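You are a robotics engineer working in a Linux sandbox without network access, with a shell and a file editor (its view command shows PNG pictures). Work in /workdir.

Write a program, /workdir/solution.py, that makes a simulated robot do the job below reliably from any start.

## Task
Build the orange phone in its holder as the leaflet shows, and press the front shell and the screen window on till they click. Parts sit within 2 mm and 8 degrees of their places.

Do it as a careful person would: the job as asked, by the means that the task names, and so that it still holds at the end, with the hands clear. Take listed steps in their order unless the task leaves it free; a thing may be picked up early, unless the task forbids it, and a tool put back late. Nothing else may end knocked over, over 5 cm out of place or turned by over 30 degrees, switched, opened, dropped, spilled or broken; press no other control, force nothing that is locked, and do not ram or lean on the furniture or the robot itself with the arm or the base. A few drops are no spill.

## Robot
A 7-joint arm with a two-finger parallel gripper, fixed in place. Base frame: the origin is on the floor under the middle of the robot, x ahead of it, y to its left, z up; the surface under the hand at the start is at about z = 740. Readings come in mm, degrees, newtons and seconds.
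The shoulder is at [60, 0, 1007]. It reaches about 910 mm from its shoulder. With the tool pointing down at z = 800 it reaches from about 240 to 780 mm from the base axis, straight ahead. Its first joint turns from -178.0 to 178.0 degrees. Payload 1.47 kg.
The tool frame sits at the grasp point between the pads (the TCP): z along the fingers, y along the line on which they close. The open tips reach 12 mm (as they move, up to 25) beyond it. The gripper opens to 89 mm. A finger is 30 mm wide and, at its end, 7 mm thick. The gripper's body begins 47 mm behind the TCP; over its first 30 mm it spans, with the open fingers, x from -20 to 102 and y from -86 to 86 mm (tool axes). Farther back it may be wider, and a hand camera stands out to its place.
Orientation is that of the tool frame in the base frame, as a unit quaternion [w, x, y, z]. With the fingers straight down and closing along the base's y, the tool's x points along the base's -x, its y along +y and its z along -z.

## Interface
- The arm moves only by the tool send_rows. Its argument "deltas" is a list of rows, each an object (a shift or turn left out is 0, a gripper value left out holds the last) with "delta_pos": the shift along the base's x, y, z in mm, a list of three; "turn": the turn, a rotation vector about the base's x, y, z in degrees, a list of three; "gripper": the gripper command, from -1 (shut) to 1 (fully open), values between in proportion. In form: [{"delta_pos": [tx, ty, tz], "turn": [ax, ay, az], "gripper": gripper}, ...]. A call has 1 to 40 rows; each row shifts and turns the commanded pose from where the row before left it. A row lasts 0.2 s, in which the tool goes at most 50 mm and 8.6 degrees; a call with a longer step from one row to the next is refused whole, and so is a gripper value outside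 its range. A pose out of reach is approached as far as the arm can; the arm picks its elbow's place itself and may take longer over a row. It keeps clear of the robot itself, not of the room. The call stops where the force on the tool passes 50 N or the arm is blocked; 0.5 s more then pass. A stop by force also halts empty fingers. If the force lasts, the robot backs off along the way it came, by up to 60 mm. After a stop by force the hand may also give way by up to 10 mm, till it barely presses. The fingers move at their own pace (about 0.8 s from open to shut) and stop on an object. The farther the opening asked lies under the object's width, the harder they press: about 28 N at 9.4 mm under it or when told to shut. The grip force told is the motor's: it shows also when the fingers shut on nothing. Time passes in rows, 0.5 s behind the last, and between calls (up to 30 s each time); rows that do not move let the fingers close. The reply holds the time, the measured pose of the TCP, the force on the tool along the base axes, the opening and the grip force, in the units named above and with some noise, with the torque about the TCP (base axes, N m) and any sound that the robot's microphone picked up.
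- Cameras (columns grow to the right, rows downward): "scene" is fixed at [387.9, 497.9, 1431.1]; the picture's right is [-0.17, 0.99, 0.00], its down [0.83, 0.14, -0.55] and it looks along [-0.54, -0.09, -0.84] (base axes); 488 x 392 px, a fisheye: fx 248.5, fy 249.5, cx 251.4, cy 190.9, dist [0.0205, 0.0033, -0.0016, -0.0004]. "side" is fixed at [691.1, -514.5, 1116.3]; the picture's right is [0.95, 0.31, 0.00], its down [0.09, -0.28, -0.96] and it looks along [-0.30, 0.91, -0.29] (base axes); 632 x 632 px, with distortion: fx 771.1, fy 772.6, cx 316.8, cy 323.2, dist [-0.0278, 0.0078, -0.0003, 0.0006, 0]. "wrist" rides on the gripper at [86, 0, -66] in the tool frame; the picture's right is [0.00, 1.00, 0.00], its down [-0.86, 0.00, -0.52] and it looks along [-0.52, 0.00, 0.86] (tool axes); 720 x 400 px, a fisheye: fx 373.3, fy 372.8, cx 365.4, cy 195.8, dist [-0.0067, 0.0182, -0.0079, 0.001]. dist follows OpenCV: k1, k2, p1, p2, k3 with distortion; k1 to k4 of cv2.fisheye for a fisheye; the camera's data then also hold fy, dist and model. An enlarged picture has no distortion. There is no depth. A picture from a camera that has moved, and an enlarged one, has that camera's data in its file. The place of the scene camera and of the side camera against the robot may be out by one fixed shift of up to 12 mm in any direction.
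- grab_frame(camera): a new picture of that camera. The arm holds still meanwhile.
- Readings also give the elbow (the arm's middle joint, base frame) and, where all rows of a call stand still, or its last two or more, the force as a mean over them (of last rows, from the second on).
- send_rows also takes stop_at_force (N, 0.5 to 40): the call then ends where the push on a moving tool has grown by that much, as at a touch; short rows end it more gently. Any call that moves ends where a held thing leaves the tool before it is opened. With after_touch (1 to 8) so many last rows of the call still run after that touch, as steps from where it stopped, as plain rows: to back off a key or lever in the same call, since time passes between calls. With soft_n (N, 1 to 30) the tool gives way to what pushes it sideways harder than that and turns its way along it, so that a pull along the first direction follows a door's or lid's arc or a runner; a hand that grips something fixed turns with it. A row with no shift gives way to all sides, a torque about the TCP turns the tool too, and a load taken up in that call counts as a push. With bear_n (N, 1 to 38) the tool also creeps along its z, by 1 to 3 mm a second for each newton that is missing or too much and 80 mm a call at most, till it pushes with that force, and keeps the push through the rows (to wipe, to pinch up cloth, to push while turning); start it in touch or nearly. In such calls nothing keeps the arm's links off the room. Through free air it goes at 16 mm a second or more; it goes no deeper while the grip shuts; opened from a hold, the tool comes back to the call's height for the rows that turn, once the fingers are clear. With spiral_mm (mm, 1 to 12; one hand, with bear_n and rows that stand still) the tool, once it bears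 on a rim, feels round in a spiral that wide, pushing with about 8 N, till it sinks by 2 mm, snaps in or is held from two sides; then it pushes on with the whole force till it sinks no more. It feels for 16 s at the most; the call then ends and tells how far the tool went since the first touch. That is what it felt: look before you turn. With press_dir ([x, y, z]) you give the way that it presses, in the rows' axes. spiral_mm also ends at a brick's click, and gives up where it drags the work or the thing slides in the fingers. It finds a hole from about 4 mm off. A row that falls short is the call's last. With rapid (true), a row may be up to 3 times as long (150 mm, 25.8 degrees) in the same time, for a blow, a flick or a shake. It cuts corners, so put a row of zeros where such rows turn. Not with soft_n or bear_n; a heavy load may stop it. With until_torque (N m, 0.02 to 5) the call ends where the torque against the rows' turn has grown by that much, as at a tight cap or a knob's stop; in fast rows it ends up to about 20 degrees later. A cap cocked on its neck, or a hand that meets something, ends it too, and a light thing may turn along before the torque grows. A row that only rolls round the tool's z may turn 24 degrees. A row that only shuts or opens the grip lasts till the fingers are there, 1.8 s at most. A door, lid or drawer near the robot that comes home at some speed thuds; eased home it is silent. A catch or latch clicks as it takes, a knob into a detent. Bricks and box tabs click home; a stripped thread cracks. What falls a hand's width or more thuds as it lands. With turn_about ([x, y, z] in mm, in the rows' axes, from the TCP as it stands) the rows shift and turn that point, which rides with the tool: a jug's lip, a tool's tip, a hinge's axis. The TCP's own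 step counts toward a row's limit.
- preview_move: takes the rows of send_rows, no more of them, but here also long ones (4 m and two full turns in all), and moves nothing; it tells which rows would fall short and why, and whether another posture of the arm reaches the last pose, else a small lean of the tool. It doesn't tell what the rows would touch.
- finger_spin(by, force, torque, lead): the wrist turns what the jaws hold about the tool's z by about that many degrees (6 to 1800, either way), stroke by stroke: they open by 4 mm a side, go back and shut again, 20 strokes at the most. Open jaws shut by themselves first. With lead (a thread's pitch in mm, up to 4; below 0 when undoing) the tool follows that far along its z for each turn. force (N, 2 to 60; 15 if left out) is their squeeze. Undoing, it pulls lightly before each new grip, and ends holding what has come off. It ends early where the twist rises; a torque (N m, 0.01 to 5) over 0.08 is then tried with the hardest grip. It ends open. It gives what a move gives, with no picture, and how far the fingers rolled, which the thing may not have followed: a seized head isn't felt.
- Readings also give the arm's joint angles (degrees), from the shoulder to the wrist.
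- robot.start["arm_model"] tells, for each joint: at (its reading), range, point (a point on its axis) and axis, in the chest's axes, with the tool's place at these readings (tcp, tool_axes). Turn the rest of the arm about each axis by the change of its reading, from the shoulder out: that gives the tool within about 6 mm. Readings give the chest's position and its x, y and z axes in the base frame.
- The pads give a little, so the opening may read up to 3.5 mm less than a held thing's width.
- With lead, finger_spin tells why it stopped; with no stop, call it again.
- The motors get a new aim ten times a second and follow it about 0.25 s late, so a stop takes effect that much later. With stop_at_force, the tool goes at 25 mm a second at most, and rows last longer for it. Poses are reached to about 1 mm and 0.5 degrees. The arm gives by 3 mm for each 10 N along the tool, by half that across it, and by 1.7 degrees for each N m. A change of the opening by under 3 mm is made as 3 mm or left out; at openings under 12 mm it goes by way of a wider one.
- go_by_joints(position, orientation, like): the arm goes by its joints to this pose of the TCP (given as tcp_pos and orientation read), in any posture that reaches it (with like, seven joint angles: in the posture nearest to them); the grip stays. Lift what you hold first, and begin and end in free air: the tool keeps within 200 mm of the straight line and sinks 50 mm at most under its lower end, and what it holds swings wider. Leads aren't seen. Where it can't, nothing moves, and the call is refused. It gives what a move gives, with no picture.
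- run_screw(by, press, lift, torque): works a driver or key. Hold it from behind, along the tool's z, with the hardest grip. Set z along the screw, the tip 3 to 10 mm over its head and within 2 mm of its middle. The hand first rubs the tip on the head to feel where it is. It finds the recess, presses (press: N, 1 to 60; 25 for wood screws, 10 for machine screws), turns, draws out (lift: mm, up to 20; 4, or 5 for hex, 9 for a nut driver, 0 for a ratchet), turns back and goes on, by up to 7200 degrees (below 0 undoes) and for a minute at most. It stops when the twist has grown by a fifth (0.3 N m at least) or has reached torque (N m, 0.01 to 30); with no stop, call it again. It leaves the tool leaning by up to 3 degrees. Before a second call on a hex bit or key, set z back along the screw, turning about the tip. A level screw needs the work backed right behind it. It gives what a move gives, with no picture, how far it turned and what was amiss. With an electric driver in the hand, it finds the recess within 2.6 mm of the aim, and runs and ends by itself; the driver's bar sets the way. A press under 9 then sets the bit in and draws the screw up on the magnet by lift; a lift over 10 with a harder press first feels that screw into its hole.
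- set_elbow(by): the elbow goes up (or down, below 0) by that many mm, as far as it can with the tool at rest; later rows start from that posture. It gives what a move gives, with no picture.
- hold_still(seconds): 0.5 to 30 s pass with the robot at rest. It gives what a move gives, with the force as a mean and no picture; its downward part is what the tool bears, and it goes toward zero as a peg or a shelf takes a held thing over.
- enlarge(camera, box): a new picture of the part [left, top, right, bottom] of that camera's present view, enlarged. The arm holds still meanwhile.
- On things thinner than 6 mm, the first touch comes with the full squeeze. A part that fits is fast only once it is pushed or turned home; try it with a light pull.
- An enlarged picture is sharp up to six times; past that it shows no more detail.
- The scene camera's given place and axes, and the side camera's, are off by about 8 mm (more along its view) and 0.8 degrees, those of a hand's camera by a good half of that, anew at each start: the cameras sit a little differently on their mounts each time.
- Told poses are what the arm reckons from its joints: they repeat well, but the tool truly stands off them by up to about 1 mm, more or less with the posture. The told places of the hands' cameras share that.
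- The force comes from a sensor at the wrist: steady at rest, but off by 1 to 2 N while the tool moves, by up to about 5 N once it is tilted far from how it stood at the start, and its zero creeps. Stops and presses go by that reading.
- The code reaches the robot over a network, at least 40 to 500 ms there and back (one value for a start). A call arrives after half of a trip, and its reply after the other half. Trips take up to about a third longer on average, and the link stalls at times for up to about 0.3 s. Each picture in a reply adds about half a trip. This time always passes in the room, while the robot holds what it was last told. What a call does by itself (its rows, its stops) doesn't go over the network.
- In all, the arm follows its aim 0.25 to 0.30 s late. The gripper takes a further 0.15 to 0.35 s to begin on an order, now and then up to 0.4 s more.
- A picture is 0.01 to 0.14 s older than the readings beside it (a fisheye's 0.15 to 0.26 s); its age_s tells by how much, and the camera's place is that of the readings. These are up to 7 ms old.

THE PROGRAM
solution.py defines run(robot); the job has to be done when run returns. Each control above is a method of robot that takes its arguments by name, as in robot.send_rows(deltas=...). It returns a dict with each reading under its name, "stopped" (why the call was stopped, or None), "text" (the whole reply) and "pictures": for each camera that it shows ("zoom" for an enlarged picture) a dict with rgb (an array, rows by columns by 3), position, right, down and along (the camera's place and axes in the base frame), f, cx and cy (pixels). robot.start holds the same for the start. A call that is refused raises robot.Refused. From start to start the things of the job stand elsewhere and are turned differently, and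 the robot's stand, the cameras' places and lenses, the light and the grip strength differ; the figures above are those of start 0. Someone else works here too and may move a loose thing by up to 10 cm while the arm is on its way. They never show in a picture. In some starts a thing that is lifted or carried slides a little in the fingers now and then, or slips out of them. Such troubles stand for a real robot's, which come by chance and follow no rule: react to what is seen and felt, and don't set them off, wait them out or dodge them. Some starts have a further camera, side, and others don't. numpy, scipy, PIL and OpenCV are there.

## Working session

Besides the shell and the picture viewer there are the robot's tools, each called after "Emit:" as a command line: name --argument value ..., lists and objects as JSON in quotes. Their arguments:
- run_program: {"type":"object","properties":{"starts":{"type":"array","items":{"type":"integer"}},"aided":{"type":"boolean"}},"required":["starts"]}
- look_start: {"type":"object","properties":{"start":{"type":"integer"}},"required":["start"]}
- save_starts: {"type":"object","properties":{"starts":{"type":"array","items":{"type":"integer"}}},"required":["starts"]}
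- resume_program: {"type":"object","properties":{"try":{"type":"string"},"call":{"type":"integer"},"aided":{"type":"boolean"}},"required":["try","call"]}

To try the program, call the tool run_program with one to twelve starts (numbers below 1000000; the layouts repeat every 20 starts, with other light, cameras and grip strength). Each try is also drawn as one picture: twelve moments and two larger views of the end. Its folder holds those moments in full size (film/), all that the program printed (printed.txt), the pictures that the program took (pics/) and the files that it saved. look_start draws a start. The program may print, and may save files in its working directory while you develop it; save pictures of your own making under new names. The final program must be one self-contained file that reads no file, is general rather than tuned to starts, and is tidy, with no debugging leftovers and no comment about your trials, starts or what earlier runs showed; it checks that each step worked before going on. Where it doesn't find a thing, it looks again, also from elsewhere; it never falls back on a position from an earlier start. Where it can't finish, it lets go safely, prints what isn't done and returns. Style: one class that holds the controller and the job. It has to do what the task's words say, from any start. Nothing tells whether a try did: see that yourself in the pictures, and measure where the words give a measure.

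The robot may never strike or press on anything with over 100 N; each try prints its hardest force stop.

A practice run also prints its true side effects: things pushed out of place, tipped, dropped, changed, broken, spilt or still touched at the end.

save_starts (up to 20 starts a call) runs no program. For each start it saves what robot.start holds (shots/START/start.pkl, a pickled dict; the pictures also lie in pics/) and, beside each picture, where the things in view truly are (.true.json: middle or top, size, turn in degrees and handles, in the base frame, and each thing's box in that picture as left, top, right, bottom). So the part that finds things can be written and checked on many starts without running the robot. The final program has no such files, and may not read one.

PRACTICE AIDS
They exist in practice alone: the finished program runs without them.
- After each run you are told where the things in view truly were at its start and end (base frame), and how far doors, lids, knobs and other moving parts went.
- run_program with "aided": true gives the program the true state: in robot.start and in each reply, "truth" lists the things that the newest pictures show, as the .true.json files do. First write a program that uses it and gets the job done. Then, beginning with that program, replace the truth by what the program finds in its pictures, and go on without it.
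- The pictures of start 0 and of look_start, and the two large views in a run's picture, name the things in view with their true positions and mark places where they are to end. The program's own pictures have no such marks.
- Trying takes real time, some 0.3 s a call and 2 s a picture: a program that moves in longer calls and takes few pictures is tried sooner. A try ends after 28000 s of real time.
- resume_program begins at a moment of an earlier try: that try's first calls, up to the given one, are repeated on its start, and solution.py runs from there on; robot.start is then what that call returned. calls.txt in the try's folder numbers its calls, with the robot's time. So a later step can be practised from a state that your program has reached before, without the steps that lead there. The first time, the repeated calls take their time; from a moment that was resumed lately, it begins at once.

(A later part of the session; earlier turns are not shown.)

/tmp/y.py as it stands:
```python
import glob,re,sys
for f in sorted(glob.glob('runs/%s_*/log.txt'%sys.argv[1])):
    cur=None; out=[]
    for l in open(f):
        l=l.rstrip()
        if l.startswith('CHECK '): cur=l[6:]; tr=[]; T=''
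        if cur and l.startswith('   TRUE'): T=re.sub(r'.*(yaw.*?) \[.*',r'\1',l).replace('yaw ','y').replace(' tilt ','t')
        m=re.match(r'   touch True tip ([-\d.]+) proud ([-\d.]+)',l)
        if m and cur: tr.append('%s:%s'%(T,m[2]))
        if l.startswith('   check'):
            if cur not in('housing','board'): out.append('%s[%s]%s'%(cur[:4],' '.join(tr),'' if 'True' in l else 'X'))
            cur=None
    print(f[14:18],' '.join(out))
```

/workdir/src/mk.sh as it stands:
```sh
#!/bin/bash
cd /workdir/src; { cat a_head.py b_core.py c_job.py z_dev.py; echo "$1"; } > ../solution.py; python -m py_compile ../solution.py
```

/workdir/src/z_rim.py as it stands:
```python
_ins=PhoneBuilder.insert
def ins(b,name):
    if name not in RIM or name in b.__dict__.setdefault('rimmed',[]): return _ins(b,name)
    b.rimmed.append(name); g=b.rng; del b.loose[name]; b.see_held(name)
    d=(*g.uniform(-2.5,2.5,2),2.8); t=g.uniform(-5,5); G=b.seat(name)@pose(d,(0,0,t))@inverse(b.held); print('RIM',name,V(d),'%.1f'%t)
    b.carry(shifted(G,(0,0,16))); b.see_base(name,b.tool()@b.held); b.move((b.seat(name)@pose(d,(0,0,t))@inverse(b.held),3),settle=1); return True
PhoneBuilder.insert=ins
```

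Emit:
run_program --starts '[1412,1413,1414,1415,1416,1417,1418,1419]' --aided true

```text
start 1412: the program ran to its end; ended at 888 s after 412 calls; force stops 0; side effects: none; picture: runs/066_start1412/film.png
truly, at the start (base frame, mm): rear housing middle [426.0, 519.0, 752.0], turned -46.0 degrees; phone cell middle [676.0, 304.0, 756.0], turned -47.0 degrees; ringer middle [720.0, 263.0, 756.0], turned -47.0 degrees; vibrator motor middle [583.0, 211.0, 756.0], turned -47.0 degrees; rear camera middle [624.0, 167.0, 756.0], turned -47.0 degrees; torch diode middle [547.0, 176.0, 756.0], turned -47.0 degrees; torch diode middle [588.0, 133.0, 756.0], turned -47.0 degrees; earphone connector middle [662.0, 121.0, 756.0], turned -47.0 degrees; aerial strip middle [640.0, 232.0, 756.0], turned -47.0 degrees; charging connector middle [628.0, 88.0, 756.0], turned -47.0 degrees; mouthpiece capsule middle [510.0, 142.0, 756.0], turned -47.0 degrees; main board middle [739.0, 191.0, 754.0], turned -47.0 degrees; phone screen middle [336.0, 431.0, 755.0], turned -46.0 degrees; earpiece middle [551.0, 98.0, 755.0], turned -47.0 degrees; call key strip middle [347.0, 314.0, 757.0], turned -46.0 degrees; number pad middle [281.0, 377.0, 757.0], turned -46.0 degrees
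truly, at the end (base frame, mm): rear housing middle [533.0, 335.0, 756.0], turned -45.0 degrees; phone cell middle [676.0, 304.0, 756.0], turned -47.0 degrees; ringer middle [720.0, 263.0, 756.0], turned -47.0 degrees; vibrator motor middle [583.0, 211.0, 756.0], turned -47.0 degrees; rear camera middle [624.0, 167.0, 756.0], turned -47.0 degrees; torch diode middle [547.0, 176.0, 756.0], turned -47.0 degrees; torch diode middle [588.0, 133.0, 756.0], turned -47.0 degrees; earphone connector middle [662.0, 121.0, 756.0], turned -47.0 degrees; aerial strip middle [640.0, 232.0, 756.0], turned -47.0 degrees; charging connector middle [628.0, 88.0, 756.0], turned -47.0 degrees; mouthpiece capsule middle [510.0, 142.0, 756.0], turned -47.0 degrees; main board middle [533.0, 335.0, 760.0], turned -45.0 degrees; phone screen middle [550.0, 353.0, 762.0], turned -45.0 degrees; earpiece middle [574.0, 376.0, 762.0], turned -45.0 degrees; call key strip middle [522.0, 325.0, 763.0], turned -45.0 degrees; number pad middle [502.0, 305.0, 763.0], turned -45.0 degrees
housing:1/3 earpiec:2/3R1 screen:1/0 number :1/0 call ke:1/0 | fitted 8

start 1413: the program ran to its end; ended at 1117 s after 467 calls; force stops 3, the hardest at 50 N; side effects: none; picture: runs/066_start1413/film.png
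truly, at the start (base frame, mm): rear housing middle [444.0, 416.0, 752.0], turned -43.0 degrees; phone cell middle [700.0, 212.0, 756.0], turned -45.0 degrees; ringer middle [745.0, 172.0, 756.0], turned -45.0 degrees; vibrator motor middle [609.0, 116.0, 756.0], turned -45.0 degrees; rear camera middle [652.0, 73.0, 756.0], turned -45.0 degrees; torch diode middle [574.0, 80.0, 756.0], turned -45.0 degrees; torch diode middle [616.0, 38.0, 756.0], turned -45.0 degrees; earphone connector middle [691.0, 28.0, 756.0], turned -45.0 degrees; aerial strip middle [666.0, 139.0, 756.0], turned -45.0 degrees; charging connector middle [657.0, -6.0, 756.0], turned -45.0 degrees; mouthpiece capsule middle [539.0, 45.0, 756.0], turned -45.0 degrees; main board middle [766.0, 100.0, 754.0], turned -45.0 degrees; phone screen middle [359.0, 324.0, 755.0], turned -43.0 degrees; earpiece middle [581.0, 3.0, 755.0], turned -45.0 degrees; call key strip middle [376.0, 207.0, 757.0], turned -43.0 degrees; number pad middle [306.0, 267.0, 757.0], turned -43.0 degrees
truly, at the end (base frame, mm): rear housing middle [568.0, 229.0, 756.0], turned -45.0 degrees; phone cell middle [700.0, 212.0, 756.0], turned -45.0 degrees; ringer middle [745.0, 172.0, 756.0], turned -45.0 degrees; vibrator motor middle [609.0, 116.0, 756.0], turned -45.0 degrees; rear camera middle [652.0, 73.0, 756.0], turned -45.0 degrees; torch diode middle [574.0, 80.0, 756.0], turned -45.0 degrees; torch diode middle [616.0, 38.0, 756.0], turned -45.0 degrees; earphone connector middle [691.0, 28.0, 756.0], turned -45.0 degrees; aerial strip middle [666.0, 139.0, 756.0], turned -45.0 degrees; charging connector middle [657.0, -6.0, 756.0], turned -45.0 degrees; mouthpiece capsule middle [539.0, 45.0, 756.0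], turned -45.0 degrees; main board middle [568.0, 229.0, 760.0], turned -45.0 degrees; phone screen middle [585.0, 245.0, 762.0], turned -45.0 degrees; earpiece middle [609.0, 270.0, 762.0], turned -45.0 degrees; call key strip middle [557.0, 218.0, 763.0], turned -45.0 degrees; number pad middle [537.0, 198.0, 763.0], turned -45.0 degrees
earpiec:2/7R3 screen:1/0 number :1/0 call ke:1/0 | fitted 8

start 1414: the program ran to its end; ended at 1421 s after 584 calls; force stops 5, the hardest at 50 N; side effects: none; picture: runs/066_start1414/film.png
truly, at the start (base frame, mm): rear housing middle [435.0, 418.0, 752.0], turned -44.0 degrees; phone cell middle [700.0, 215.0, 756.0], turned -50.0 degrees; ringer middle [742.0, 172.0, 756.0], turned -50.0 degrees; vibrator motor middle [601.0, 128.0, 756.0], turned -50.0 degrees; rear camera middle [640.0, 82.0, 756.0], turned -50.0 degrees; torch diode middle [563.0, 96.0, 756.0], turned -50.0 degrees; torch diode middle [601.0, 50.0, 756.0], turned -50.0 degrees; earphone connector middle [675.0, 33.0, 756.0], turned -50.0 degrees; aerial strip middle [660.0, 145.0, 756.0], turned -50.0 degrees; charging connector middle [638.0, 2.0, 756.0], turned -50.0 degrees; mouthpiece capsule middle [524.0, 64.0, 756.0], turned -50.0 degrees; main board middle [756.0, 98.0, 754.0], turned -50.0 degrees; phone screen middle [347.0, 328.0, 755.0], turned -44.0 degrees; earpiece middle [563.0, 18.0, 755.0], turned -50.0 degrees; call key strip middle [362.0, 210.0, 757.0], turned -44.0 degrees; number pad middle [294.0, 272.0, 757.0], turned -44.0 degrees
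truly, at the end (base frame, mm): rear housing middle [568.0, 229.0, 756.0], turned -45.0 degrees; phone cell middle [700.0, 215.0, 756.0], turned -50.0 degrees; ringer middle [742.0, 172.0, 756.0], turned -50.0 degrees; vibrator motor middle [601.0, 128.0, 756.0], turned -50.0 degrees; rear camera middle [640.0, 82.0, 756.0], turned -50.0 degrees; torch diode middle [563.0, 96.0, 756.0], turned -50.0 degrees; torch diode middle [601.0, 50.0, 756.0], turned -50.0 degrees; earphone connector middle [675.0, 33.0, 756.0], turned -50.0 degrees; aerial strip middle [660.0, 145.0, 756.0], turned -50.0 degrees; charging connector middle [638.0, 2.0, 756.0], turned -50.0 degrees; mouthpiece capsule middle [524.0, 64.0, 756.0], turned -50.0 degrees; main board middle [568.0, 229.0, 760.0], turned -45.0 degrees; phone screen middle [585.0, 246.0, 762.0], turned -45.0 degrees; earpiece middle [609.0, 270.0, 762.0], turned 134.0 degrees; call key strip middle [557.0, 219.0, 763.0], turned -45.0 degrees; number pad middle [537.0, 198.0, 763.0], turned -45.0 degrees
drag earpiec:2/11R7 screen:1/0 number :1/0 call ke:1/0 | fitted 8

start 1415: the program ran to its end; ended at 1195 s after 491 calls; force stops 3, the hardest at 50 N; side effects: none; picture: runs/066_start1415/film.png
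truly, at the start (base frame, mm): rear housing middle [453.0, 339.0, 752.0], turned -51.0 degrees; phone cell middle [705.0, 136.0, 756.0], turned -46.0 degrees; ringer middle [750.0, 96.0, 756.0], turned -46.0 degrees; vibrator motor middle [614.0, 41.0, 756.0], turned -46.0 degrees; rear camera middle [656.0, -2.0, 756.0], turned -46.0 degrees; torch diode middle [578.0, 6.0, 756.0], turned -46.0 degrees; torch diode middle [620.0, -37.0, 756.0], turned -46.0 degrees; earphone connector middle [695.0, -48.0, 756.0], turned -46.0 degrees; aerial strip middle [671.0, 63.0, 756.0], turned -46.0 degrees; charging connector middle [661.0, -81.0, 756.0], turned -46.0 degrees; mouthpiece capsule middle [542.0, -29.0, 756.0], turned -46.0 degrees; main board middle [771.0, 24.0, 754.0], turned -46.0 degrees; phone screen middle [355.0, 260.0, 755.0], turned -51.0 degrees; earpiece middle [584.0, -72.0, 755.0], turned -46.0 degrees; call key strip middle [355.0, 142.0, 757.0], turned -51.0 degrees; number pad middle [295.0, 212.0, 757.0], turned -51.0 degrees
truly, at the end (base frame, mm): rear housing middle [568.0, 158.0, 756.0], turned -45.0 degrees; phone cell middle [705.0, 136.0, 756.0], turned -46.0 degrees; ringer middle [750.0, 96.0, 756.0], turned -46.0 degrees; vibrator motor middle [614.0, 41.0, 756.0], turned -46.0 degrees; rear camera middle [656.0, -2.0, 756.0], turned -46.0 degrees; torch diode middle [578.0, 6.0, 756.0], turned -46.0 degrees; torch diode middle [620.0, -37.0, 756.0], turned -46.0 degrees; earphone connector middle [695.0, -48.0, 756.0], turned -46.0 degrees; aerial strip middle [671.0, 63.0, 756.0], turned -46.0 degrees; charging connector middle [661.0, -81.0, 756.0], turned -46.0 degrees; mouthpiece capsule middle [542.0, -29.0, 756.0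], turned -46.0 degrees; main board middle [568.0, 158.0, 760.0], turned -45.0 degrees; phone screen middle [585.0, 175.0, 762.0], turned -45.0 degrees; earpiece middle [609.0, 200.0, 762.0], turned -45.0 degrees; call key strip middle [558.0, 148.0, 763.0], turned -45.0 degrees; number pad middle [538.0, 128.0, 763.0], turned -45.0 degrees
earpiec:2/3R1 screen:1/0 number :1/0 call ke:2/6R1 | fitted 8

start 1416: the program ran to its end; ended at 869 s after 352 calls; force stops 2, the hardest at 50 N; side effects: none; picture: runs/066_start1416/film.png
truly, at the start (base frame, mm): rear housing middle [399.0, 525.0, 752.0], turned -44.0 degrees; phone cell middle [676.0, 307.0, 756.0], turned -43.0 degrees; ringer middle [722.0, 269.0, 756.0], turned -43.0 degrees; vibrator motor middle [588.0, 209.0, 756.0], turned -43.0 degrees; rear camera middle [631.0, 167.0, 756.0], turned -43.0 degrees; torch diode middle [553.0, 172.0, 756.0], turned -43.0 degrees; torch diode middle [597.0, 131.0, 756.0], turned -43.0 degrees; earphone connector middle [672.0, 123.0, 756.0], turned -43.0 degrees; aerial strip middle [644.0, 233.0, 756.0], turned -43.0 degrees; charging connector middle [639.0, 88.0, 756.0], turned -43.0 degrees; mouthpiece capsule middle [519.0, 136.0, 756.0], turned -43.0 degrees; main board middle [745.0, 197.0, 754.0], turned -43.0 degrees; phone screen middle [311.0, 434.0, 755.0], turned -44.0 degrees; earpiece middle [563.0, 95.0, 755.0], turned -43.0 degrees; call key strip middle [326.0, 317.0, 757.0], turned -44.0 degrees; number pad middle [258.0, 379.0, 757.0], turned -44.0 degrees
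truly, at the end (base frame, mm): rear housing middle [533.0, 335.0, 756.0], turned -45.0 degrees; phone cell middle [676.0, 307.0, 756.0], turned -43.0 degrees; ringer middle [722.0, 269.0, 756.0], turned -43.0 degrees; vibrator motor middle [588.0, 209.0, 756.0], turned -43.0 degrees; rear camera middle [631.0, 167.0, 756.0], turned -43.0 degrees; torch diode middle [553.0, 172.0, 756.0], turned -43.0 degrees; torch diode middle [597.0, 131.0, 756.0], turned -43.0 degrees; earphone connector middle [672.0, 123.0, 756.0], turned -43.0 degrees; aerial strip middle [644.0, 233.0, 756.0], turned -43.0 degrees; charging connector middle [639.0, 88.0, 756.0], turned -43.0 degrees; mouthpiece capsule middle [519.0, 136.0, 756.0], turned -43.0 degrees; main board middle [533.0, 335.0, 760.0], turned -45.0 degrees; phone screen middle [549.0, 352.0, 762.0], turned -45.0 degrees; earpiece middle [574.0, 376.0, 762.0], turned -45.0 degrees; call key strip middle [522.0, 325.0, 763.0], turned -45.0 degrees; number pad middle [502.0, 304.0, 763.0], turned -45.0 degrees
earpiec:1/0 screen:1/0 number :1/0 call ke:1/0 | fitted 8

start 1417: the program ran to its end; ended at 1050 s after 466 calls; force stops 1, the hardest at 85 N; side effects: none; picture: runs/066_start1417/film.png
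truly, at the start (base frame, mm): rear housing middle [424.0, 383.0, 752.0], turned -45.0 degrees; phone cell middle [681.0, 169.0, 756.0], turned -47.0 degrees; ringer middle [724.0, 128.0, 756.0], turned -47.0 degrees; vibrator motor middle [587.0, 77.0, 756.0], turned -47.0 degrees; rear camera middle [628.0, 33.0, 756.0], turned -47.0 degrees; torch diode middle [550.0, 43.0, 756.0], turned -47.0 degrees; torch diode middle [591.0, -1.0, 756.0], turned -47.0 degrees; earphone connector middle [666.0, -14.0, 756.0], turned -47.0 degrees; aerial strip middle [644.0, 97.0, 756.0], turned -47.0 degrees; charging connector middle [630.0, -47.0, 756.0], turned -47.0 degrees; mouthpiece capsule middle [514.0, 8.0, 756.0], turned -47.0 degrees; main board middle [743.0, 55.0, 754.0], turned -47.0 degrees; phone screen middle [334.0, 293.0, 755.0], turned -45.0 degrees; earpiece middle [554.0, -35.0, 755.0], turned -47.0 degrees; call key strip middle [347.0, 176.0, 757.0], turned -45.0 degrees; number pad middle [280.0, 239.0, 757.0], turned -45.0 degrees
truly, at the end (base frame, mm): rear housing middle [533.0, 194.0, 756.0], turned -45.0 degrees; phone cell middle [681.0, 170.0, 756.0], turned -47.0 degrees; ringer middle [724.0, 128.0, 756.0], turned -47.0 degrees; vibrator motor middle [587.0, 77.0, 756.0], turned -47.0 degrees; rear camera middle [628.0, 33.0, 756.0], turned -47.0 degrees; torch diode middle [550.0, 43.0, 756.0], turned -47.0 degrees; torch diode middle [591.0, -1.0, 756.0], turned -47.0 degrees; earphone connector middle [666.0, -14.0, 756.0], turned -47.0 degrees; aerial strip middle [644.0, 97.0, 756.0], turned -47.0 degrees; charging connector middle [630.0, -47.0, 756.0], turned -47.0 degrees; mouthpiece capsule middle [514.0, 9.0, 756.0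], turned -47.0 degrees; main board middle [533.0, 194.0, 760.0], turned -45.0 degrees; phone screen middle [550.0, 211.0, 762.0], turned -45.0 degrees; earpiece middle [575.0, 235.0, 762.0], turned 135.0 degrees; call key strip middle [523.0, 184.0, 763.0], turned -45.0 degrees; number pad middle [503.0, 163.0, 763.0], turned -45.0 degrees
noswing earpiec:2/5R3 screen:1/0 number :1/0 call ke:1/0 | fitted 8

start 1418: the program ran to its end; ended at 801 s after 382 calls; force stops 2, the hardest at 50 N; side effects: none; picture: runs/066_start1418/film.png
truly, at the start (base frame, mm): rear housing middle [338.0, 509.0, 752.0], turned -44.0 degrees; phone cell middle [594.0, 325.0, 756.0], turned -44.0 degrees; ringer middle [640.0, 287.0, 756.0], turned -44.0 degrees; vibrator motor middle [505.0, 227.0, 756.0], turned -44.0 degrees; rear camera middle [549.0, 186.0, 756.0], turned -44.0 degrees; torch diode middle [471.0, 191.0, 756.0], turned -44.0 degrees; torch diode middle [514.0, 150.0, 756.0], turned -44.0 degrees; earphone connector middle [589.0, 141.0, 756.0], turned -44.0 degrees; aerial strip middle [561.0, 251.0, 756.0], turned -44.0 degrees; charging connector middle [556.0, 107.0, 756.0], turned -44.0 degrees; mouthpiece capsule middle [436.0, 155.0, 756.0], turned -44.0 degrees; main board middle [663.0, 215.0, 754.0], turned -44.0 degrees; phone screen middle [251.0, 418.0, 755.0], turned -44.0 degrees; earpiece middle [479.0, 114.0, 755.0], turned -44.0 degrees; call key strip middle [266.0, 301.0, 757.0], turned -44.0 degrees; number pad middle [198.0, 363.0, 757.0], turned -44.0 degrees
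truly, at the end (base frame, mm): rear housing middle [462.0, 335.0, 756.0], turned -45.0 degrees; phone cell middle [594.0, 325.0, 756.0], turned -44.0 degrees; ringer middle [640.0, 287.0, 756.0], turned -44.0 degrees; vibrator motor middle [505.0, 227.0, 756.0], turned -44.0 degrees; rear camera middle [549.0, 186.0, 756.0], turned -44.0 degrees; torch diode middle [471.0, 191.0, 756.0], turned -44.0 degrees; torch diode middle [514.0, 150.0, 756.0], turned -44.0 degrees; earphone connector middle [589.0, 141.0, 756.0], turned -44.0 degrees; aerial strip middle [561.0, 251.0, 756.0], turned -44.0 degrees; charging connector middle [556.0, 107.0, 756.0], turned -44.0 degrees; mouthpiece capsule middle [436.0, 155.0, 756.0], turned -44.0 degrees; main board middle [462.0, 335.0, 760.0], turned -45.0 degrees; phone screen middle [479.0, 352.0, 762.0], turned -45.0 degrees; earpiece middle [504.0, 376.0, 762.0], turned -45.0 degrees; call key strip middle [451.0, 325.0, 763.0], turned -45.0 degrees; number pad middle [431.0, 304.0, 763.0], turned -45.0 degrees
earpiec:1/0 screen:1/0 number :1/0 call ke:1/0 window:1/3 | fitted 8

start 1419: the program ran to its end; ended at 853 s after 384 calls; force stops 0; side effects: none; picture: runs/066_start1419/film.png
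truly, at the start (base frame, mm): rear housing middle [303.0, 496.0, 752.0], turned -44.0 degrees; phone cell middle [563.0, 270.0, 756.0], turned -45.0 degrees; ringer middle [608.0, 230.0, 756.0], turned -45.0 degrees; vibrator motor middle [472.0, 174.0, 756.0], turned -45.0 degrees; rear camera middle [515.0, 131.0, 756.0], turned -45.0 degrees; torch diode middle [437.0, 138.0, 756.0], turned -45.0 degrees; torch diode middle [479.0, 96.0, 756.0], turned -45.0 degrees; earphone connector middle [554.0, 86.0, 756.0], turned -45.0 degrees; aerial strip middle [529.0, 196.0, 756.0], turned -45.0 degrees; charging connector middle [520.0, 52.0, 756.0], turned -45.0 degrees; mouthpiece capsule middle [402.0, 103.0, 756.0], turned -45.0 degrees; main board middle [629.0, 158.0, 754.0], turned -45.0 degrees; phone screen middle [216.0, 404.0, 755.0], turned -44.0 degrees; earpiece middle [444.0, 61.0, 755.0], turned -45.0 degrees; call key strip middle [232.0, 287.0, 757.0], turned -44.0 degrees; number pad middle [163.0, 349.0, 757.0], turned -44.0 degrees
truly, at the end (base frame, mm): rear housing middle [428.0, 300.0, 756.0], turned -45.0 degrees; phone cell middle [563.0, 270.0, 756.0], turned -45.0 degrees; ringer middle [608.0, 230.0, 756.0], turned -45.0 degrees; vibrator motor middle [472.0, 174.0, 756.0], turned -45.0 degrees; rear camera middle [515.0, 131.0, 756.0], turned -45.0 degrees; torch diode middle [437.0, 138.0, 756.0], turned -45.0 degrees; torch diode middle [479.0, 96.0, 756.0], turned -45.0 degrees; earphone connector middle [554.0, 86.0, 756.0], turned -45.0 degrees; aerial strip middle [529.0, 196.0, 756.0], turned -45.0 degrees; charging connector middle [520.0, 52.0, 756.0], turned -45.0 degrees; mouthpiece capsule middle [402.0, 103.0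, 756.0], turned -45.0 degrees; main board middle [428.0, 300.0, 760.0], turned -45.0 degrees; phone screen middle [444.0, 316.0, 762.0], turned -45.0 degrees; earpiece middle [468.0, 341.0, 762.0], turned -45.0 degrees; call key strip middle [417.0, 289.0, 763.0], turned -46.0 degrees; number pad middle [397.0, 269.0, 763.0], turned -45.0 degrees
earpiec:2/3R1 screen:1/0 number :1/0 call ke:1/0 window:1/4 | fitted 8
```

```bash
cd /workdir && python /tmp/y.py 066
```

```text
1412 earp[]X earp[y-0t0:-0.17] scre[y4t2:1.04 y-0t0:-0.49] numb[y-4t0:1.87 y-2t2:1.39 y-1t0:-0.01] call[y-0t2:1.15 y-0t2:0.83] shel[:1.27 :-0.71] wind[:1.92 :0.74]
1413 earp[y5t0:0.42]X earp[y-0t0:1.29 y-0t18:0.23] scre[y4t0:1.22 y1t2:1.11 y-0t0:-0.39] numb[y-5t0:1.69 y-3t0:1.50 y-0t0:-0.08] call[y-4t12:3.80 y-1t2:1.36 y-1t2:0.30] shel[:1.36 :0.09] wind[:1.61 :0.63]
1414 earp[]X earp[y180t0:-0.84] scre[y3t2:0.86 y-0t0:-0.65] numb[y-4t0:1.75 y-3t0:1.71 y-2t1:1.55 y-1t2:1.61]X numb[y-0t2:1.70 y-0t2:1.58 y-0t2:1.62 y-0t0:0.21] call[y4t0:3.29 y2t6:1.35 y-0t0:0.32] shel[:1.07 :-0.13] wind[:1.50 :0.40]
1415 earp[]X earp[y-0t0:-0.91] scre[y-5t0:0.93 y-1t0:-0.54] numb[y-0t0:-0.07] call[y-4t8:2.72 y-2t6:1.63 y-2t6:1.36 y-2t6:1.04]X call[y5t0:1.50 y5t0:1.55 y5t0:1.64 y2t4:1.68]X call[y-0t0:0.26] shel[:1.13 :0.29] wind[:1.88 :0.59]
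1416 earp[y4t17:-0.30] scre[y-2t0:1.25 y0t2:1.05 y0t0:0.01] numb[y-4t0:1.66 y-3t0:1.31 y1t0:-0.03] call[y1t6:1.17 y1t6:1.25 y1t6:1.21 y0t0:0.05] shel[:1.45 :0.20] wind[:1.64 :0.50]
1417 earp[]X earp[y-180t0:-0.63] scre[y-4t0:0.70 y0t0:-0.39] numb[y-3t0:1.53 y-3t0:1.59 y-3t0:1.51 y0t0:0.04] call[y1t6:1.71 y1t6:1.46 y1t6:1.65 y0t0:0.39]X call[y0t0:-0.20] shel[:1.38 :-1.02] wind[:1.56 :0.59]
1418 earp[y-1t6:0.79 y-1t6:0.44] scre[y-1t2:1.38 y-0t0:-0.49] numb[y-3t0:1.96 y-3t3:2.05 y-2t2:1.99 y-2t2:1.66]X numb[y-1t2:1.70 y-1t2:1.31 y-0t0:0.40] call[y1t0:1.77 y-0t0:0.33] shel[:1.39 :-0.11] wind[:1.67 :0.58]
1419 earp[]X earp[y0t6:0.60] scre[y1t2:0.83] numb[y0t2:0.29] call[y-2t2:-0.12] shel[:0.02 :-0.23 :-0.32 :-2.56] wind[:0.26 :-0.94]
```

```bash
cd /workdir && for s in 1413 1414 1415 1416 1417 1418; do echo == $s; grep -v "fit#\|state\|TRUE" runs/066_start$s/log.txt | awk '/^[A-Z]/{h=$0} /stopped in row/ && !/held thing/ {print h; print p2; print p1; print} {p2=p1; p1=$0}' | cut -c1-250; done
```

```text
== 1413
CHECK number pad
   touch True tip 18.20 proud 1.69
   RUB [-1.65 1.93 -0.00]
      315 send t=796.3 p=[543.4, 190.0, 792.7] F=[0.0, 0.2, 0.4] o=0.0 [-36, 47, 65, 113, -53, 56, 7] stopped in row 8: the force on the tool passed its limit at 50 N (the readings are from after the stop); the commanded pose is now the measured one 
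CHECK number pad
   touch True tip 18.01 proud 1.50
   RUB [-0.30 1.38 -0.00]
      322 send t=816.4 p=[544.2, 191.3, 790.9] F=[-0.4, 0.0, 0.2] o=0.0 [-34, 46, 63, 113, -51, 55, 7] stopped in row 31: the force on the tool passed its limit at 50 N (the readings are from after the stop); the commanded pose is now the measured on
CHECK call keys
      370 send t=923.1 p=[560.9, 215.9, 802.9] F=[-0.5, -0.1, 0.0] o=0.0   
      371 send t=924.6 p=[561.0, 215.3, 794.9] F=[-0.2, 0.0, 0.5] o=0.0   
      372 send t=928.1 p=[560.7, 216.0, 791.1] F=[-0.4, -0.1, 1.2] o=0.0  stopped in row 14: the force on the tool passed its limit at 50 N (the readings are from after the stop); the commanded pose is now the measured one 
== 1414
CHECK screen
      374 send t=937.4 p=[571.7, 246.9, 800.5] F=[0.1, -0.2, 0.2] o=0.0   
      375 send t=938.9 p=[571.9, 247.0, 792.1] F=[0.0, -0.7, 0.2] o=0.0   
      376 send t=942.2 p=[572.3, 247.1, 787.3] F=[0.1, -0.4, 0.7] o=0.0  stopped in row 14: the force on the tool passed its limit at 50 N (the readings are from after the stop); the commanded pose is now the measured one 
CHECK number pad
      415 send t=1035.1 p=[530.0, 207.7, 802.9] F=[-0.1, -0.1, -0.1] o=0.0   
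      416 send t=1036.5 p=[530.0, 207.4, 795.6] F=[-0.1, -0.5, 0.3] o=0.0   
      417 send t=1039.2 p=[530.6, 207.1, 792.5] F=[0.4, -1.4, 5.5] o=2.5  stopped in row 11: the force on the tool passed its limit at 50 N (the readings are from after the stop); the commanded pose is now the measured one 
CHECK number pad
   touch True tip 17.81 proud 1.55
   RUB [0.70 -0.91 -0.00]
      418 send t=1040.6 p=[530.6, 207.2, 792.3] F=[-0.6, -0.9, 1.2] o=0.0 [-33, 45, 63, 114, -50, 54, 11] stopped in row 4: the force on the tool passed its limit at 50 N (the readings are from after the stop); the commanded pose is now the measured 
CHECK number pad
   touch True tip 17.87 proud 1.62
   RUB [0.80 -0.66 0.00]
      451 send t=1144.4 p=[527.1, 205.5, 791.1] F=[-0.1, 0.1, 0.4] o=0.0 [-30, 40, 59, 116, -46, 50, 9] stopped in row 34: the force on the tool passed its limit at 50 N (the readings are from after the stop); the commanded pose is now the measured o
CHECK call keys
   touch True tip 17.71 proud 1.35
   RUB [0.02 0.27 -0.00]
      495 send t=1240.8 p=[558.7, 217.4, 790.8] F=[-0.5, 0.1, -0.3] o=0.0 [-27, 47, 59, 107, -49, 56, 12] stopped in row 30: the force on the tool passed its limit at 50 N (the readings are from after the stop); the commanded pose is now the measured
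== 1415
CHECK call keys
      322 send t=801.6 p=[549.4, 156.1, 804.2] F=[-0.5, 1.3, -0.8] o=0.0   
      323 send t=803.2 p=[549.1, 155.8, 795.3] F=[-0.4, 1.1, -0.5] o=0.0   
      324 send t=806.1 p=[549.3, 156.1, 792.9] F=[-0.5, 0.9, -0.6] o=0.0  stopped in row 11: the force on the tool passed its limit at 50 N (the readings are from after the stop); the commanded pose is now the measured one 
CHECK call keys
   touch True tip 18.00 proud 1.68
   RUB [1.26 0.14 0.00]
      325 send t=808.4 p=[550.7, 156.7, 792.9] F=[-0.4, 1.3, -0.4] o=0.0 [-34, 39, 57, 115, -44, 50, 6] stopped in row 7: the force on the tool passed its limit at 50 N (the readings are from after the stop); the commanded pose is now the measured on
CHECK call keys
      409 send t=1016.4 p=[562.1, 143.3, 803.4] F=[-0.6, 1.0, -0.4] o=0.0   
      410 send t=1018.0 p=[561.5, 142.9, 794.9] F=[-1.0, 1.0, -0.7] o=0.0   
      411 send t=1021.0 p=[561.3, 143.2, 791.7] F=[-2.1, 0.4, 2.9] o=3.7  stopped in row 11: the force on the tool passed its limit at 50 N (the readings are from after the stop); the commanded pose is now the measured one 
== 1416
CHECK number pad
   touch True tip 18.22 proud 1.31
   RUB [1.29 -0.40 -0.00]
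      207 send t=532.0 p=[493.8, 312.4, 791.5] F=[-0.2, 0.0, 0.4] o=0.0 [-19, 50, 64, 109, -53, 58, 21] stopped in row 29: the force on the tool passed its limit at 50 N (the readings are from after the stop); the commanded pose is now the measured o
CHECK call keys
      257 send t=651.9 p=[514.7, 333.2, 803.1] F=[-0.6, -0.4, 0.3] o=0.0   
      258 send t=653.6 p=[515.0, 333.1, 794.4] F=[-0.6, -0.4, 0.4] o=0.0   
      259 send t=657.0 p=[515.4, 333.1, 792.2] F=[0.1, 0.0, 1.5] o=0.0  stopped in row 13: the force on the tool passed its limit at 50 N (the readings are from after the stop); the commanded pose is now the measured one 
== 1417
RESCUE ('earpiece', 'back') [-10.15 109.51 -10.45][0.00 0.00 -79.83] 0
      144 send t=327.3 p=[597.2, 277.5, 768.3] F=[-2.0, -1.1, 1.6] o=22.7   
      145 send t=329.1 p=[597.3, 277.3, 768.7] F=[-1.7, -1.1, 1.3] o=22.7   
      146 send t=330.4 p=[597.0, 278.5, 771.7] F=[-2.1, -0.7, 1.4] o=0.0  stopped in row 1: the force on the tool passed its limit at 85 N (the readings are from after the stop); the commanded pose is now the measured one 
== 1418
CHECK screen
   touch True tip 14.88 proud 1.38
   RUB [2.45 2.32 -0.00]
      165 send t=349.9 p=[470.8, 350.3, 787.9] F=[0.0, 0.1, -0.9] o=0.0 [-9, 45, 57, 109, -47, 54, 25] stopped in row 22: the force on the tool passed its limit at 50 N (the readings are from after the stop); the commanded pose is now the measured on
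CHECK number pad
   touch True tip 17.72 proud 1.31
   RUB [-0.07 0.76 0.00]
      243 send t=541.7 p=[437.9, 295.7, 792.0] F=[0.2, -0.3, -0.8] o=8.8 [-28, 46, 71, 122, -56, 55, 31] stopped in row 6: the force on the tool passed its limit at 50 N (the readings are from after the stop); the commanded pose is now the measured o
```

```bash
cd /workdir && grep -v "state" runs/066_start1413/log.txt | grep -B9 -A12 "^      372 " | cut -c1-150; grep -v "state" runs/066_start1414/log.txt | grep -B9 -A12 "^      376 " | cut -c1-150;  grep -l "passed its limit" runs/*/log.txt | tr '\n' ' '
```

```text
      366 send t=915.2 p=[551.0, 225.6, 807.9] F=[-0.3, 0.0, 0.2] o=0.0   
      367 send t=919.9 p=[558.9, 219.0, 809.4] F=[-0.6, 0.2, 0.2] o=88.8 [-35, 34, 49, 129, -60, 6, 17]  
   TRUE [-0.27 -15.35 13.89] yaw -1 tilt 2 [760.0, 769.0]
   fit#142 holder f=1.00 d=[-0.48 -0.12 0.05] [-0.00 -0.00 0.01] at [-0.48 -0.12 0.05] [-0.00 -0.00 0.01]
   fit#143 contacts f=0.00 d=[-0.00 0.00 0.00] [-0.00 -0.00 0.00] at [-0.22 -0.25 8.40] [-0.00 0.00 0.28]
   TRUE [0.21 -15.23 13.85] yaw -1 tilt 2 [760.0, 769.0]
   fit#144 call keys f=0.56 d=[0.17 -0.76 -0.00] [-0.00 0.00 -1.26] at [0.02 -15.51 9.50] [-0.00 0.00 -0.99]
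      370 send t=923.1 p=[560.9, 215.9, 802.9] F=[-0.5, -0.1, 0.0] o=0.0   
      371 send t=924.6 p=[561.0, 215.3, 794.9] F=[-0.2, 0.0, 0.5] o=0.0   
      372 send t=928.1 p=[560.7, 216.0, 791.1] F=[-0.4, -0.1, 1.2] o=0.0  stopped in row 14: the force on the tool passed its limit at 50 N (the readi
   touch True tip 16.77 proud 0.30
      373 send t=929.8 p=[560.3, 216.2, 806.4] F=[-0.7, 0.0, 0.0] o=0.0   
   check True
=> call keys True off [0.17 -0.76] picks 1 touches 0 t=930 real 91
ASSEMBLE shell
      374 send t=934.1 p=[507.8, 262.2, 933.9] F=[-1.0, -0.1, 0.2] o=88.8 [-68, 23, 95, 137, -36, 19, 8]  
INSPECT shell
      376 send t=935.4 p=[507.8, 262.2, 933.9] F=[-1.0, -0.3, 0.3] o=88.8   
      377 go_b t=936.8 p=[508.3, 261.8, 933.4] F=[-1.2, 0.0, 0.1] o=88.8 [-64, 39, 94, 134, -61, 30, 24]  
      378 send t=940.1 p=[547.5, 318.4, 792.0] F=[-0.7, -0.2, 0.0] o=88.8 [-20, 52, 62, 107, -59, 48, 21]  
   fit#145 shell f=0.89 d=[0.56 -0.17 -0.00] [0.00 -0.00 0.02] at [-127.74 48.46 -4.15] [0.00 -0.00 2.31]
   fit#146 shell f=0.86 d=[-0.24 -0.11 -0.47] [0.00 -0.00 -0.05] at [-127.98 48.35 -4.62] [0.00 -0.00 2.26]
      370 send t=928.6 p=[585.6, 262.0, 787.8] F=[-0.3, -0.8, 0.0] o=0.0 [-12, 47, 48, 97, -42, 56, 9]  
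      371 send t=930.4 p=[586.1, 262.6, 803.3] F=[0.3, -0.3, 0.2] o=0.0   
      372 send t=934.7 p=[585.9, 247.9, 805.8] F=[0.3, -2.1, -1.2] o=88.9 [-26, 37, 45, 122, -56, 8, 16]  
   TRUE [-0.54 23.96 11.81] yaw -0 tilt 0 [760.0, 764.0]
   fit#143 holder f=1.00 d=[-0.09 -0.00 0.11] [0.00 0.00 0.00] at [-0.09 -0.00 0.11] [0.00 0.00 0.00]
   fit#144 contacts f=1.00 d=[0.02 -0.01 -0.00] [-0.00 0.00 0.01] at [-0.67 0.44 8.40] [-0.00 0.00 0.06]
   fit#145 screen f=1.00 d=[-0.36 -0.39 0.00] [-0.00 -0.00 -0.00] at [-1.06 24.05 9.50] [-0.00 -0.00 0.06]
      374 send t=937.4 p=[571.7, 246.9, 800.5] F=[0.1, -0.2, 0.2] o=0.0   
      375 send t=938.9 p=[571.9, 247.0, 792.1] F=[0.0, -0.7, 0.2] o=0.0   
      376 send t=942.2 p=[572.3, 247.1, 787.3] F=[0.1, -0.4, 0.7] o=0.0  stopped in row 14: the force on the tool passed its limit at 50 N (the readin
   touch True tip 12.85 proud -0.65
      377 send t=943.9 p=[572.7, 246.8, 803.6] F=[0.1, -0.3, 0.5] o=0.0   
   check True
=> screen True off [-0.36 -0.39] picks 1 touches 0 t=944 real 63
ASSEMBLE number pad
      378 send t=948.6 p=[391.9, 204.3, 937.0] F=[0.3, -1.6, -1.2] o=88.9 [-109, 42, 131, 160, -47, 26, 16]  
   TRUE [-224.67 -163.19 6.69] yaw 1 tilt 0 [753.0, 760.0]
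INSPECT number pad
      380 send t=952.2 p=[333.4, 240.6, 803.4] F=[-0.2, -1.2, -0.4] o=88.9 [-86, 11, 118, 161, -34, 11, 18]  
   TRUE [-224.67 -163.19 6.69] yaw 1 tilt 0 [753.0, 760.0]
   fit#146 number pad f=0.57 d=[-0.10 0.05 -0.00] [0.00 0.00 -0.09] at [-225.02 -162.88 2.69] [0.00 -0.00 1.15]
   fit#147 number pad f=0.66 d=[-0.23 -0.39 -0.81] [0.00 -0.00 -0.06] at [-225.25 -163.27 1.88] [0.00 -0.00 1.09]
runs/025_start96/log.txt runs/032_start1115/log.txt runs/036_start1206/log.txt runs/036_start1209/log.txt runs/066_start1413/log.txt runs/066_start1414/log.txt runs/066_start1415/log.txt runs/066_start1416/log.txt runs/066_start1417/log.txt runs/066_start1418/log.txt 
```

```bash
cd /workdir && grep -v "state" runs/066_start1417/log.txt | grep -B62 -A8 "^      146 " | grep -v "fit#" | cut -c1-150
```

```text
      118 send t=266.3 p=[575.6, 235.7, 806.1] F=[-1.9, -0.9, 1.0] o=88.6 [-41, 47, 60, 122, -78, 19, 29]  
   TRUE [0.97 60.50 12.64] yaw 3 tilt 0 [761.0, 765.0]
   TRUE [0.81 60.25 12.55] yaw 3 tilt 0 [761.0, 765.0]
      121 send t=268.7 p=[576.1, 236.1, 804.2] F=[-2.2, -1.1, 1.3] o=0.0   
      122 send t=270.1 p=[576.0, 236.6, 795.9] F=[-2.1, -1.0, 1.2] o=0.0   
      123 send t=274.1 p=[576.9, 235.7, 788.2] F=[-2.0, -0.7, 2.1] o=0.0   
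   touch False tip 9.35 proud -4.15
      124 send t=275.6 p=[577.4, 235.4, 803.4] F=[-2.2, -0.8, 1.0] o=0.0   
   check False
The earpiece does not sit right; looking for it.
RECOVER earpiece
EXAMINE [1.50 60.40 9.50][0.00 0.00 2.76] 8
      125 send t=279.8 p=[544.9, 205.7, 836.9] F=[-2.5, -1.0, 1.3] o=88.9 [-54, 41, 68, 132, -74, 17, 25]  
   TRUE [-10.71 109.70 -8.45] yaw 100 tilt 180 [740.0, 744.0]
   recognise 0.35 back [0.59 62.01 9.51][0.00 0.00 -0.13]
   examine None
EXAMINE [1.50 60.40 9.50][0.00 0.00 2.76] 18
      127 send t=284.2 p=[544.9, 205.7, 836.9] F=[-2.4, -1.1, 1.2] o=88.9 [-54, 41, 68, 132, -74, 17, 25]  
   TRUE [-10.71 109.70 -8.45] yaw 100 tilt 180 [740.0, 744.0]
   recognise 0.44 back [6.65 71.38 11.38][0.00 0.00 1.58]
   examine None
      129 send t=289.5 p=[531.8, 70.0, 947.8] F=[-2.2, -1.3, 1.2] o=88.9 [-95, 53, 102, 138, -52, 40, -6]  
   TRUE [-10.71 109.70 -8.45] yaw 100 tilt 180 [740.0, 744.0]
   arrivals#130 ['[-6.41 105.63]']
EXAMINE [-8.35 108.73 -10.45][0.00 -0.00 -0.00] 3.5
      131 send t=293.6 p=[572.3, 247.3, 816.7] F=[-2.4, -1.1, 1.3] o=88.9 [-39, 44, 59, 123, -76, 17, 30]  
   TRUE [-10.71 109.70 -8.45] yaw 100 tilt 180 [740.0, 744.0]
   recognise 1.00 back [-10.15 109.31 -12.77][0.00 0.00 -79.83]
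      133 send t=297.2 p=[604.1, 215.1, 817.2] F=[-2.3, -1.2, 1.2] o=88.9 [-42, 48, 60, 120, -71, 19, 19]  
   TRUE [-10.71 109.70 -8.45] yaw 100 tilt 180 [740.0, 744.0]
   examine ('back', '[-10.15 109.51 -10.45][0.00 0.00 -79.83]')
RESCUE ('earpiece', 'back') [-10.15 109.51 -10.45][0.00 0.00 -79.83] 0
      135 send t=301.0 p=[456.0, 288.4, 947.3] F=[-2.2, -1.3, 1.3] o=88.9 [-71, 34, 106, 140, -57, 28, 30]  
   TRUE [-10.71 109.70 -8.45] yaw 100 tilt 180 [740.0, 744.0]
   cand shell [('1.36', '[-119.19 54.96]', 0), ('0.49', '[-119.20 23.92]', 0), ('0.44', '[-169.54 55.41]', 0)]
      137 send t=305.8 p=[469.2, 289.2, 947.5] F=[-2.0, -1.4, 1.5] o=88.9 [-68, 33, 103, 138, -56, 28, 28]  
   TRUE [-10.71 109.70 -8.45] yaw 100 tilt 180 [740.0, 744.0]
   grips [(45, 45, 0, '0.5'), (60, 45, 0, '0.5'), (75, 45, 0, '0.5'), (-255, 45, 0, '0.5'), (-240, 45, 0, '0.5')]
      139 send t=313.6 p=[597.9, 277.9, 812.5] F=[-1.7, -1.0, 1.2] o=22.7 [-17, 37, 48, 119, -118, 32, 112]  
      140 send t=316.4 p=[597.3, 277.8, 780.1] F=[-1.6, -0.8, 1.1] o=22.7 [-15, 42, 46, 118, -124, 35, 115]  
      141 send t=321.9 p=[597.5, 277.9, 768.3] F=[-1.8, -1.5, 2.1] o=22.7  T24 
   touch True tip -10.44 proud -23.94
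      142 send t=323.7 p=[597.5, 277.5, 768.3] F=[-1.8, -0.9, 1.5] o=22.7   
      143 send t=325.5 p=[597.4, 277.5, 768.3] F=[-1.9, -0.9, 1.5] o=22.7   
      144 send t=327.3 p=[597.2, 277.5, 768.3] F=[-2.0, -1.1, 1.6] o=22.7   
      145 send t=329.1 p=[597.3, 277.3, 768.7] F=[-1.7, -1.1, 1.3] o=22.7   
      146 send t=330.4 p=[597.0, 278.5, 771.7] F=[-2.1, -0.7, 1.4] o=0.0  stopped in row 1: the force on the tool passed its limit at 85 N (the readin
RELEASE earpiece
      147 send t=331.9 p=[597.1, 278.5, 789.6] F=[-1.7, -1.0, 1.5] o=0.0   
EXAMINE [-10.15 109.51 -10.45][0.00 0.00 -79.83] 8
      148 send t=332.9 p=[597.4, 278.7, 802.8] F=[-2.0, -1.0, 1.2] o=0.0   
      149 send t=337.4 p=[571.3, 248.4, 818.0] F=[-2.1, -1.0, 1.4] o=88.9 [-34, 39, 53, 124, -69, 11, 26]  
   TRUE [-10.00 108.99 -8.45] yaw 63 tilt 180 [740.0, 744.0]
```

```bash
cd /workdir && for s in 025_start96 032_start1115 036_start1206 036_start1209; do echo == $s; grep -v "fit#\|state\|TRUE" runs/$s/log.txt | awk '/^[A-Z]/{h=$0} /passed its limit/ {print h; print p1; print} {p2=p1; p1=$0}' | cut -c1-190; done; cd src; ./mk.sh "$(cat z_rim.py)
short()
RIM=['screen','number pad','call keys']; EXTRA=RIM+['cell','earpiece']"
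```

```text
== 025_start96
INSERT ringer
      528 send t=1096.3 p=[546.9, 363.7, 793.2] F=[0.3, 0.3, -0.2] o=19.6   
      531 send t=1099.2 p=[546.5, 364.4, 789.8] F=[0.2, 0.1, 0.3] o=19.6  stopped in row 4: the force on the tool passed its limit at 50 N (the readings are from after the stop); the command
== 032_start1115
EXAMINE [-211.83 11.39 -4.00][-0.00 -0.00 -66.06] 8
      177 send t=463.9 p=[449.7, 306.4, 881.9] F=[0.2, 0.7, -0.9] o=24.8   {'out of reach, approached as far as the arm can': 'row 3 (row 3: joint 5, 6 at its end (1 is at the shoulder); sho
      178 go_b t=467.2 p=[544.5, 436.8, 892.8] F=[-2.8, -1.3, 0.0] o=25.2 [-7, 48, 61, 91, 141, -17, -25] the force on the tool passed its limit at 61 N (the readings are from after the stop
== 036_start1206
RESCUE ('shell', 'top') [-48.59 14.14 0.12][0.11 -23.33 1.10] 0
      805 send t=1695.6 p=[395.9, -137.4, 775.7] F=[0.7, 0.4, 0.6] o=0.0 [54, 84, -87, 119, 59, 97, 115]  
      806 send t=1699.7 p=[362.8, -137.5, 770.8] F=[0.2, -0.3, 0.7] o=0.0 [58, 84, -86, 126, 59, 95, 113] stopped in row 18: the force on the tool passed its limit at 50 N (the readings are 
== 036_start1209
RESCUE ('board', 'top') [63.77 -146.77 -5.21][-0.02 -11.38 2.13] 1
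      456 send t=985.1 p=[477.2, 122.2, 770.3] F=[0.5, 0.4, 0.1] o=56.8   
      457 send t=986.9 p=[477.5, 122.2, 772.5] F=[-1.4, -1.0, 4.0] o=36.0  stopped in row 1: the force on the tool passed its limit at 60 N (the readings are from after the stop); the comman
```

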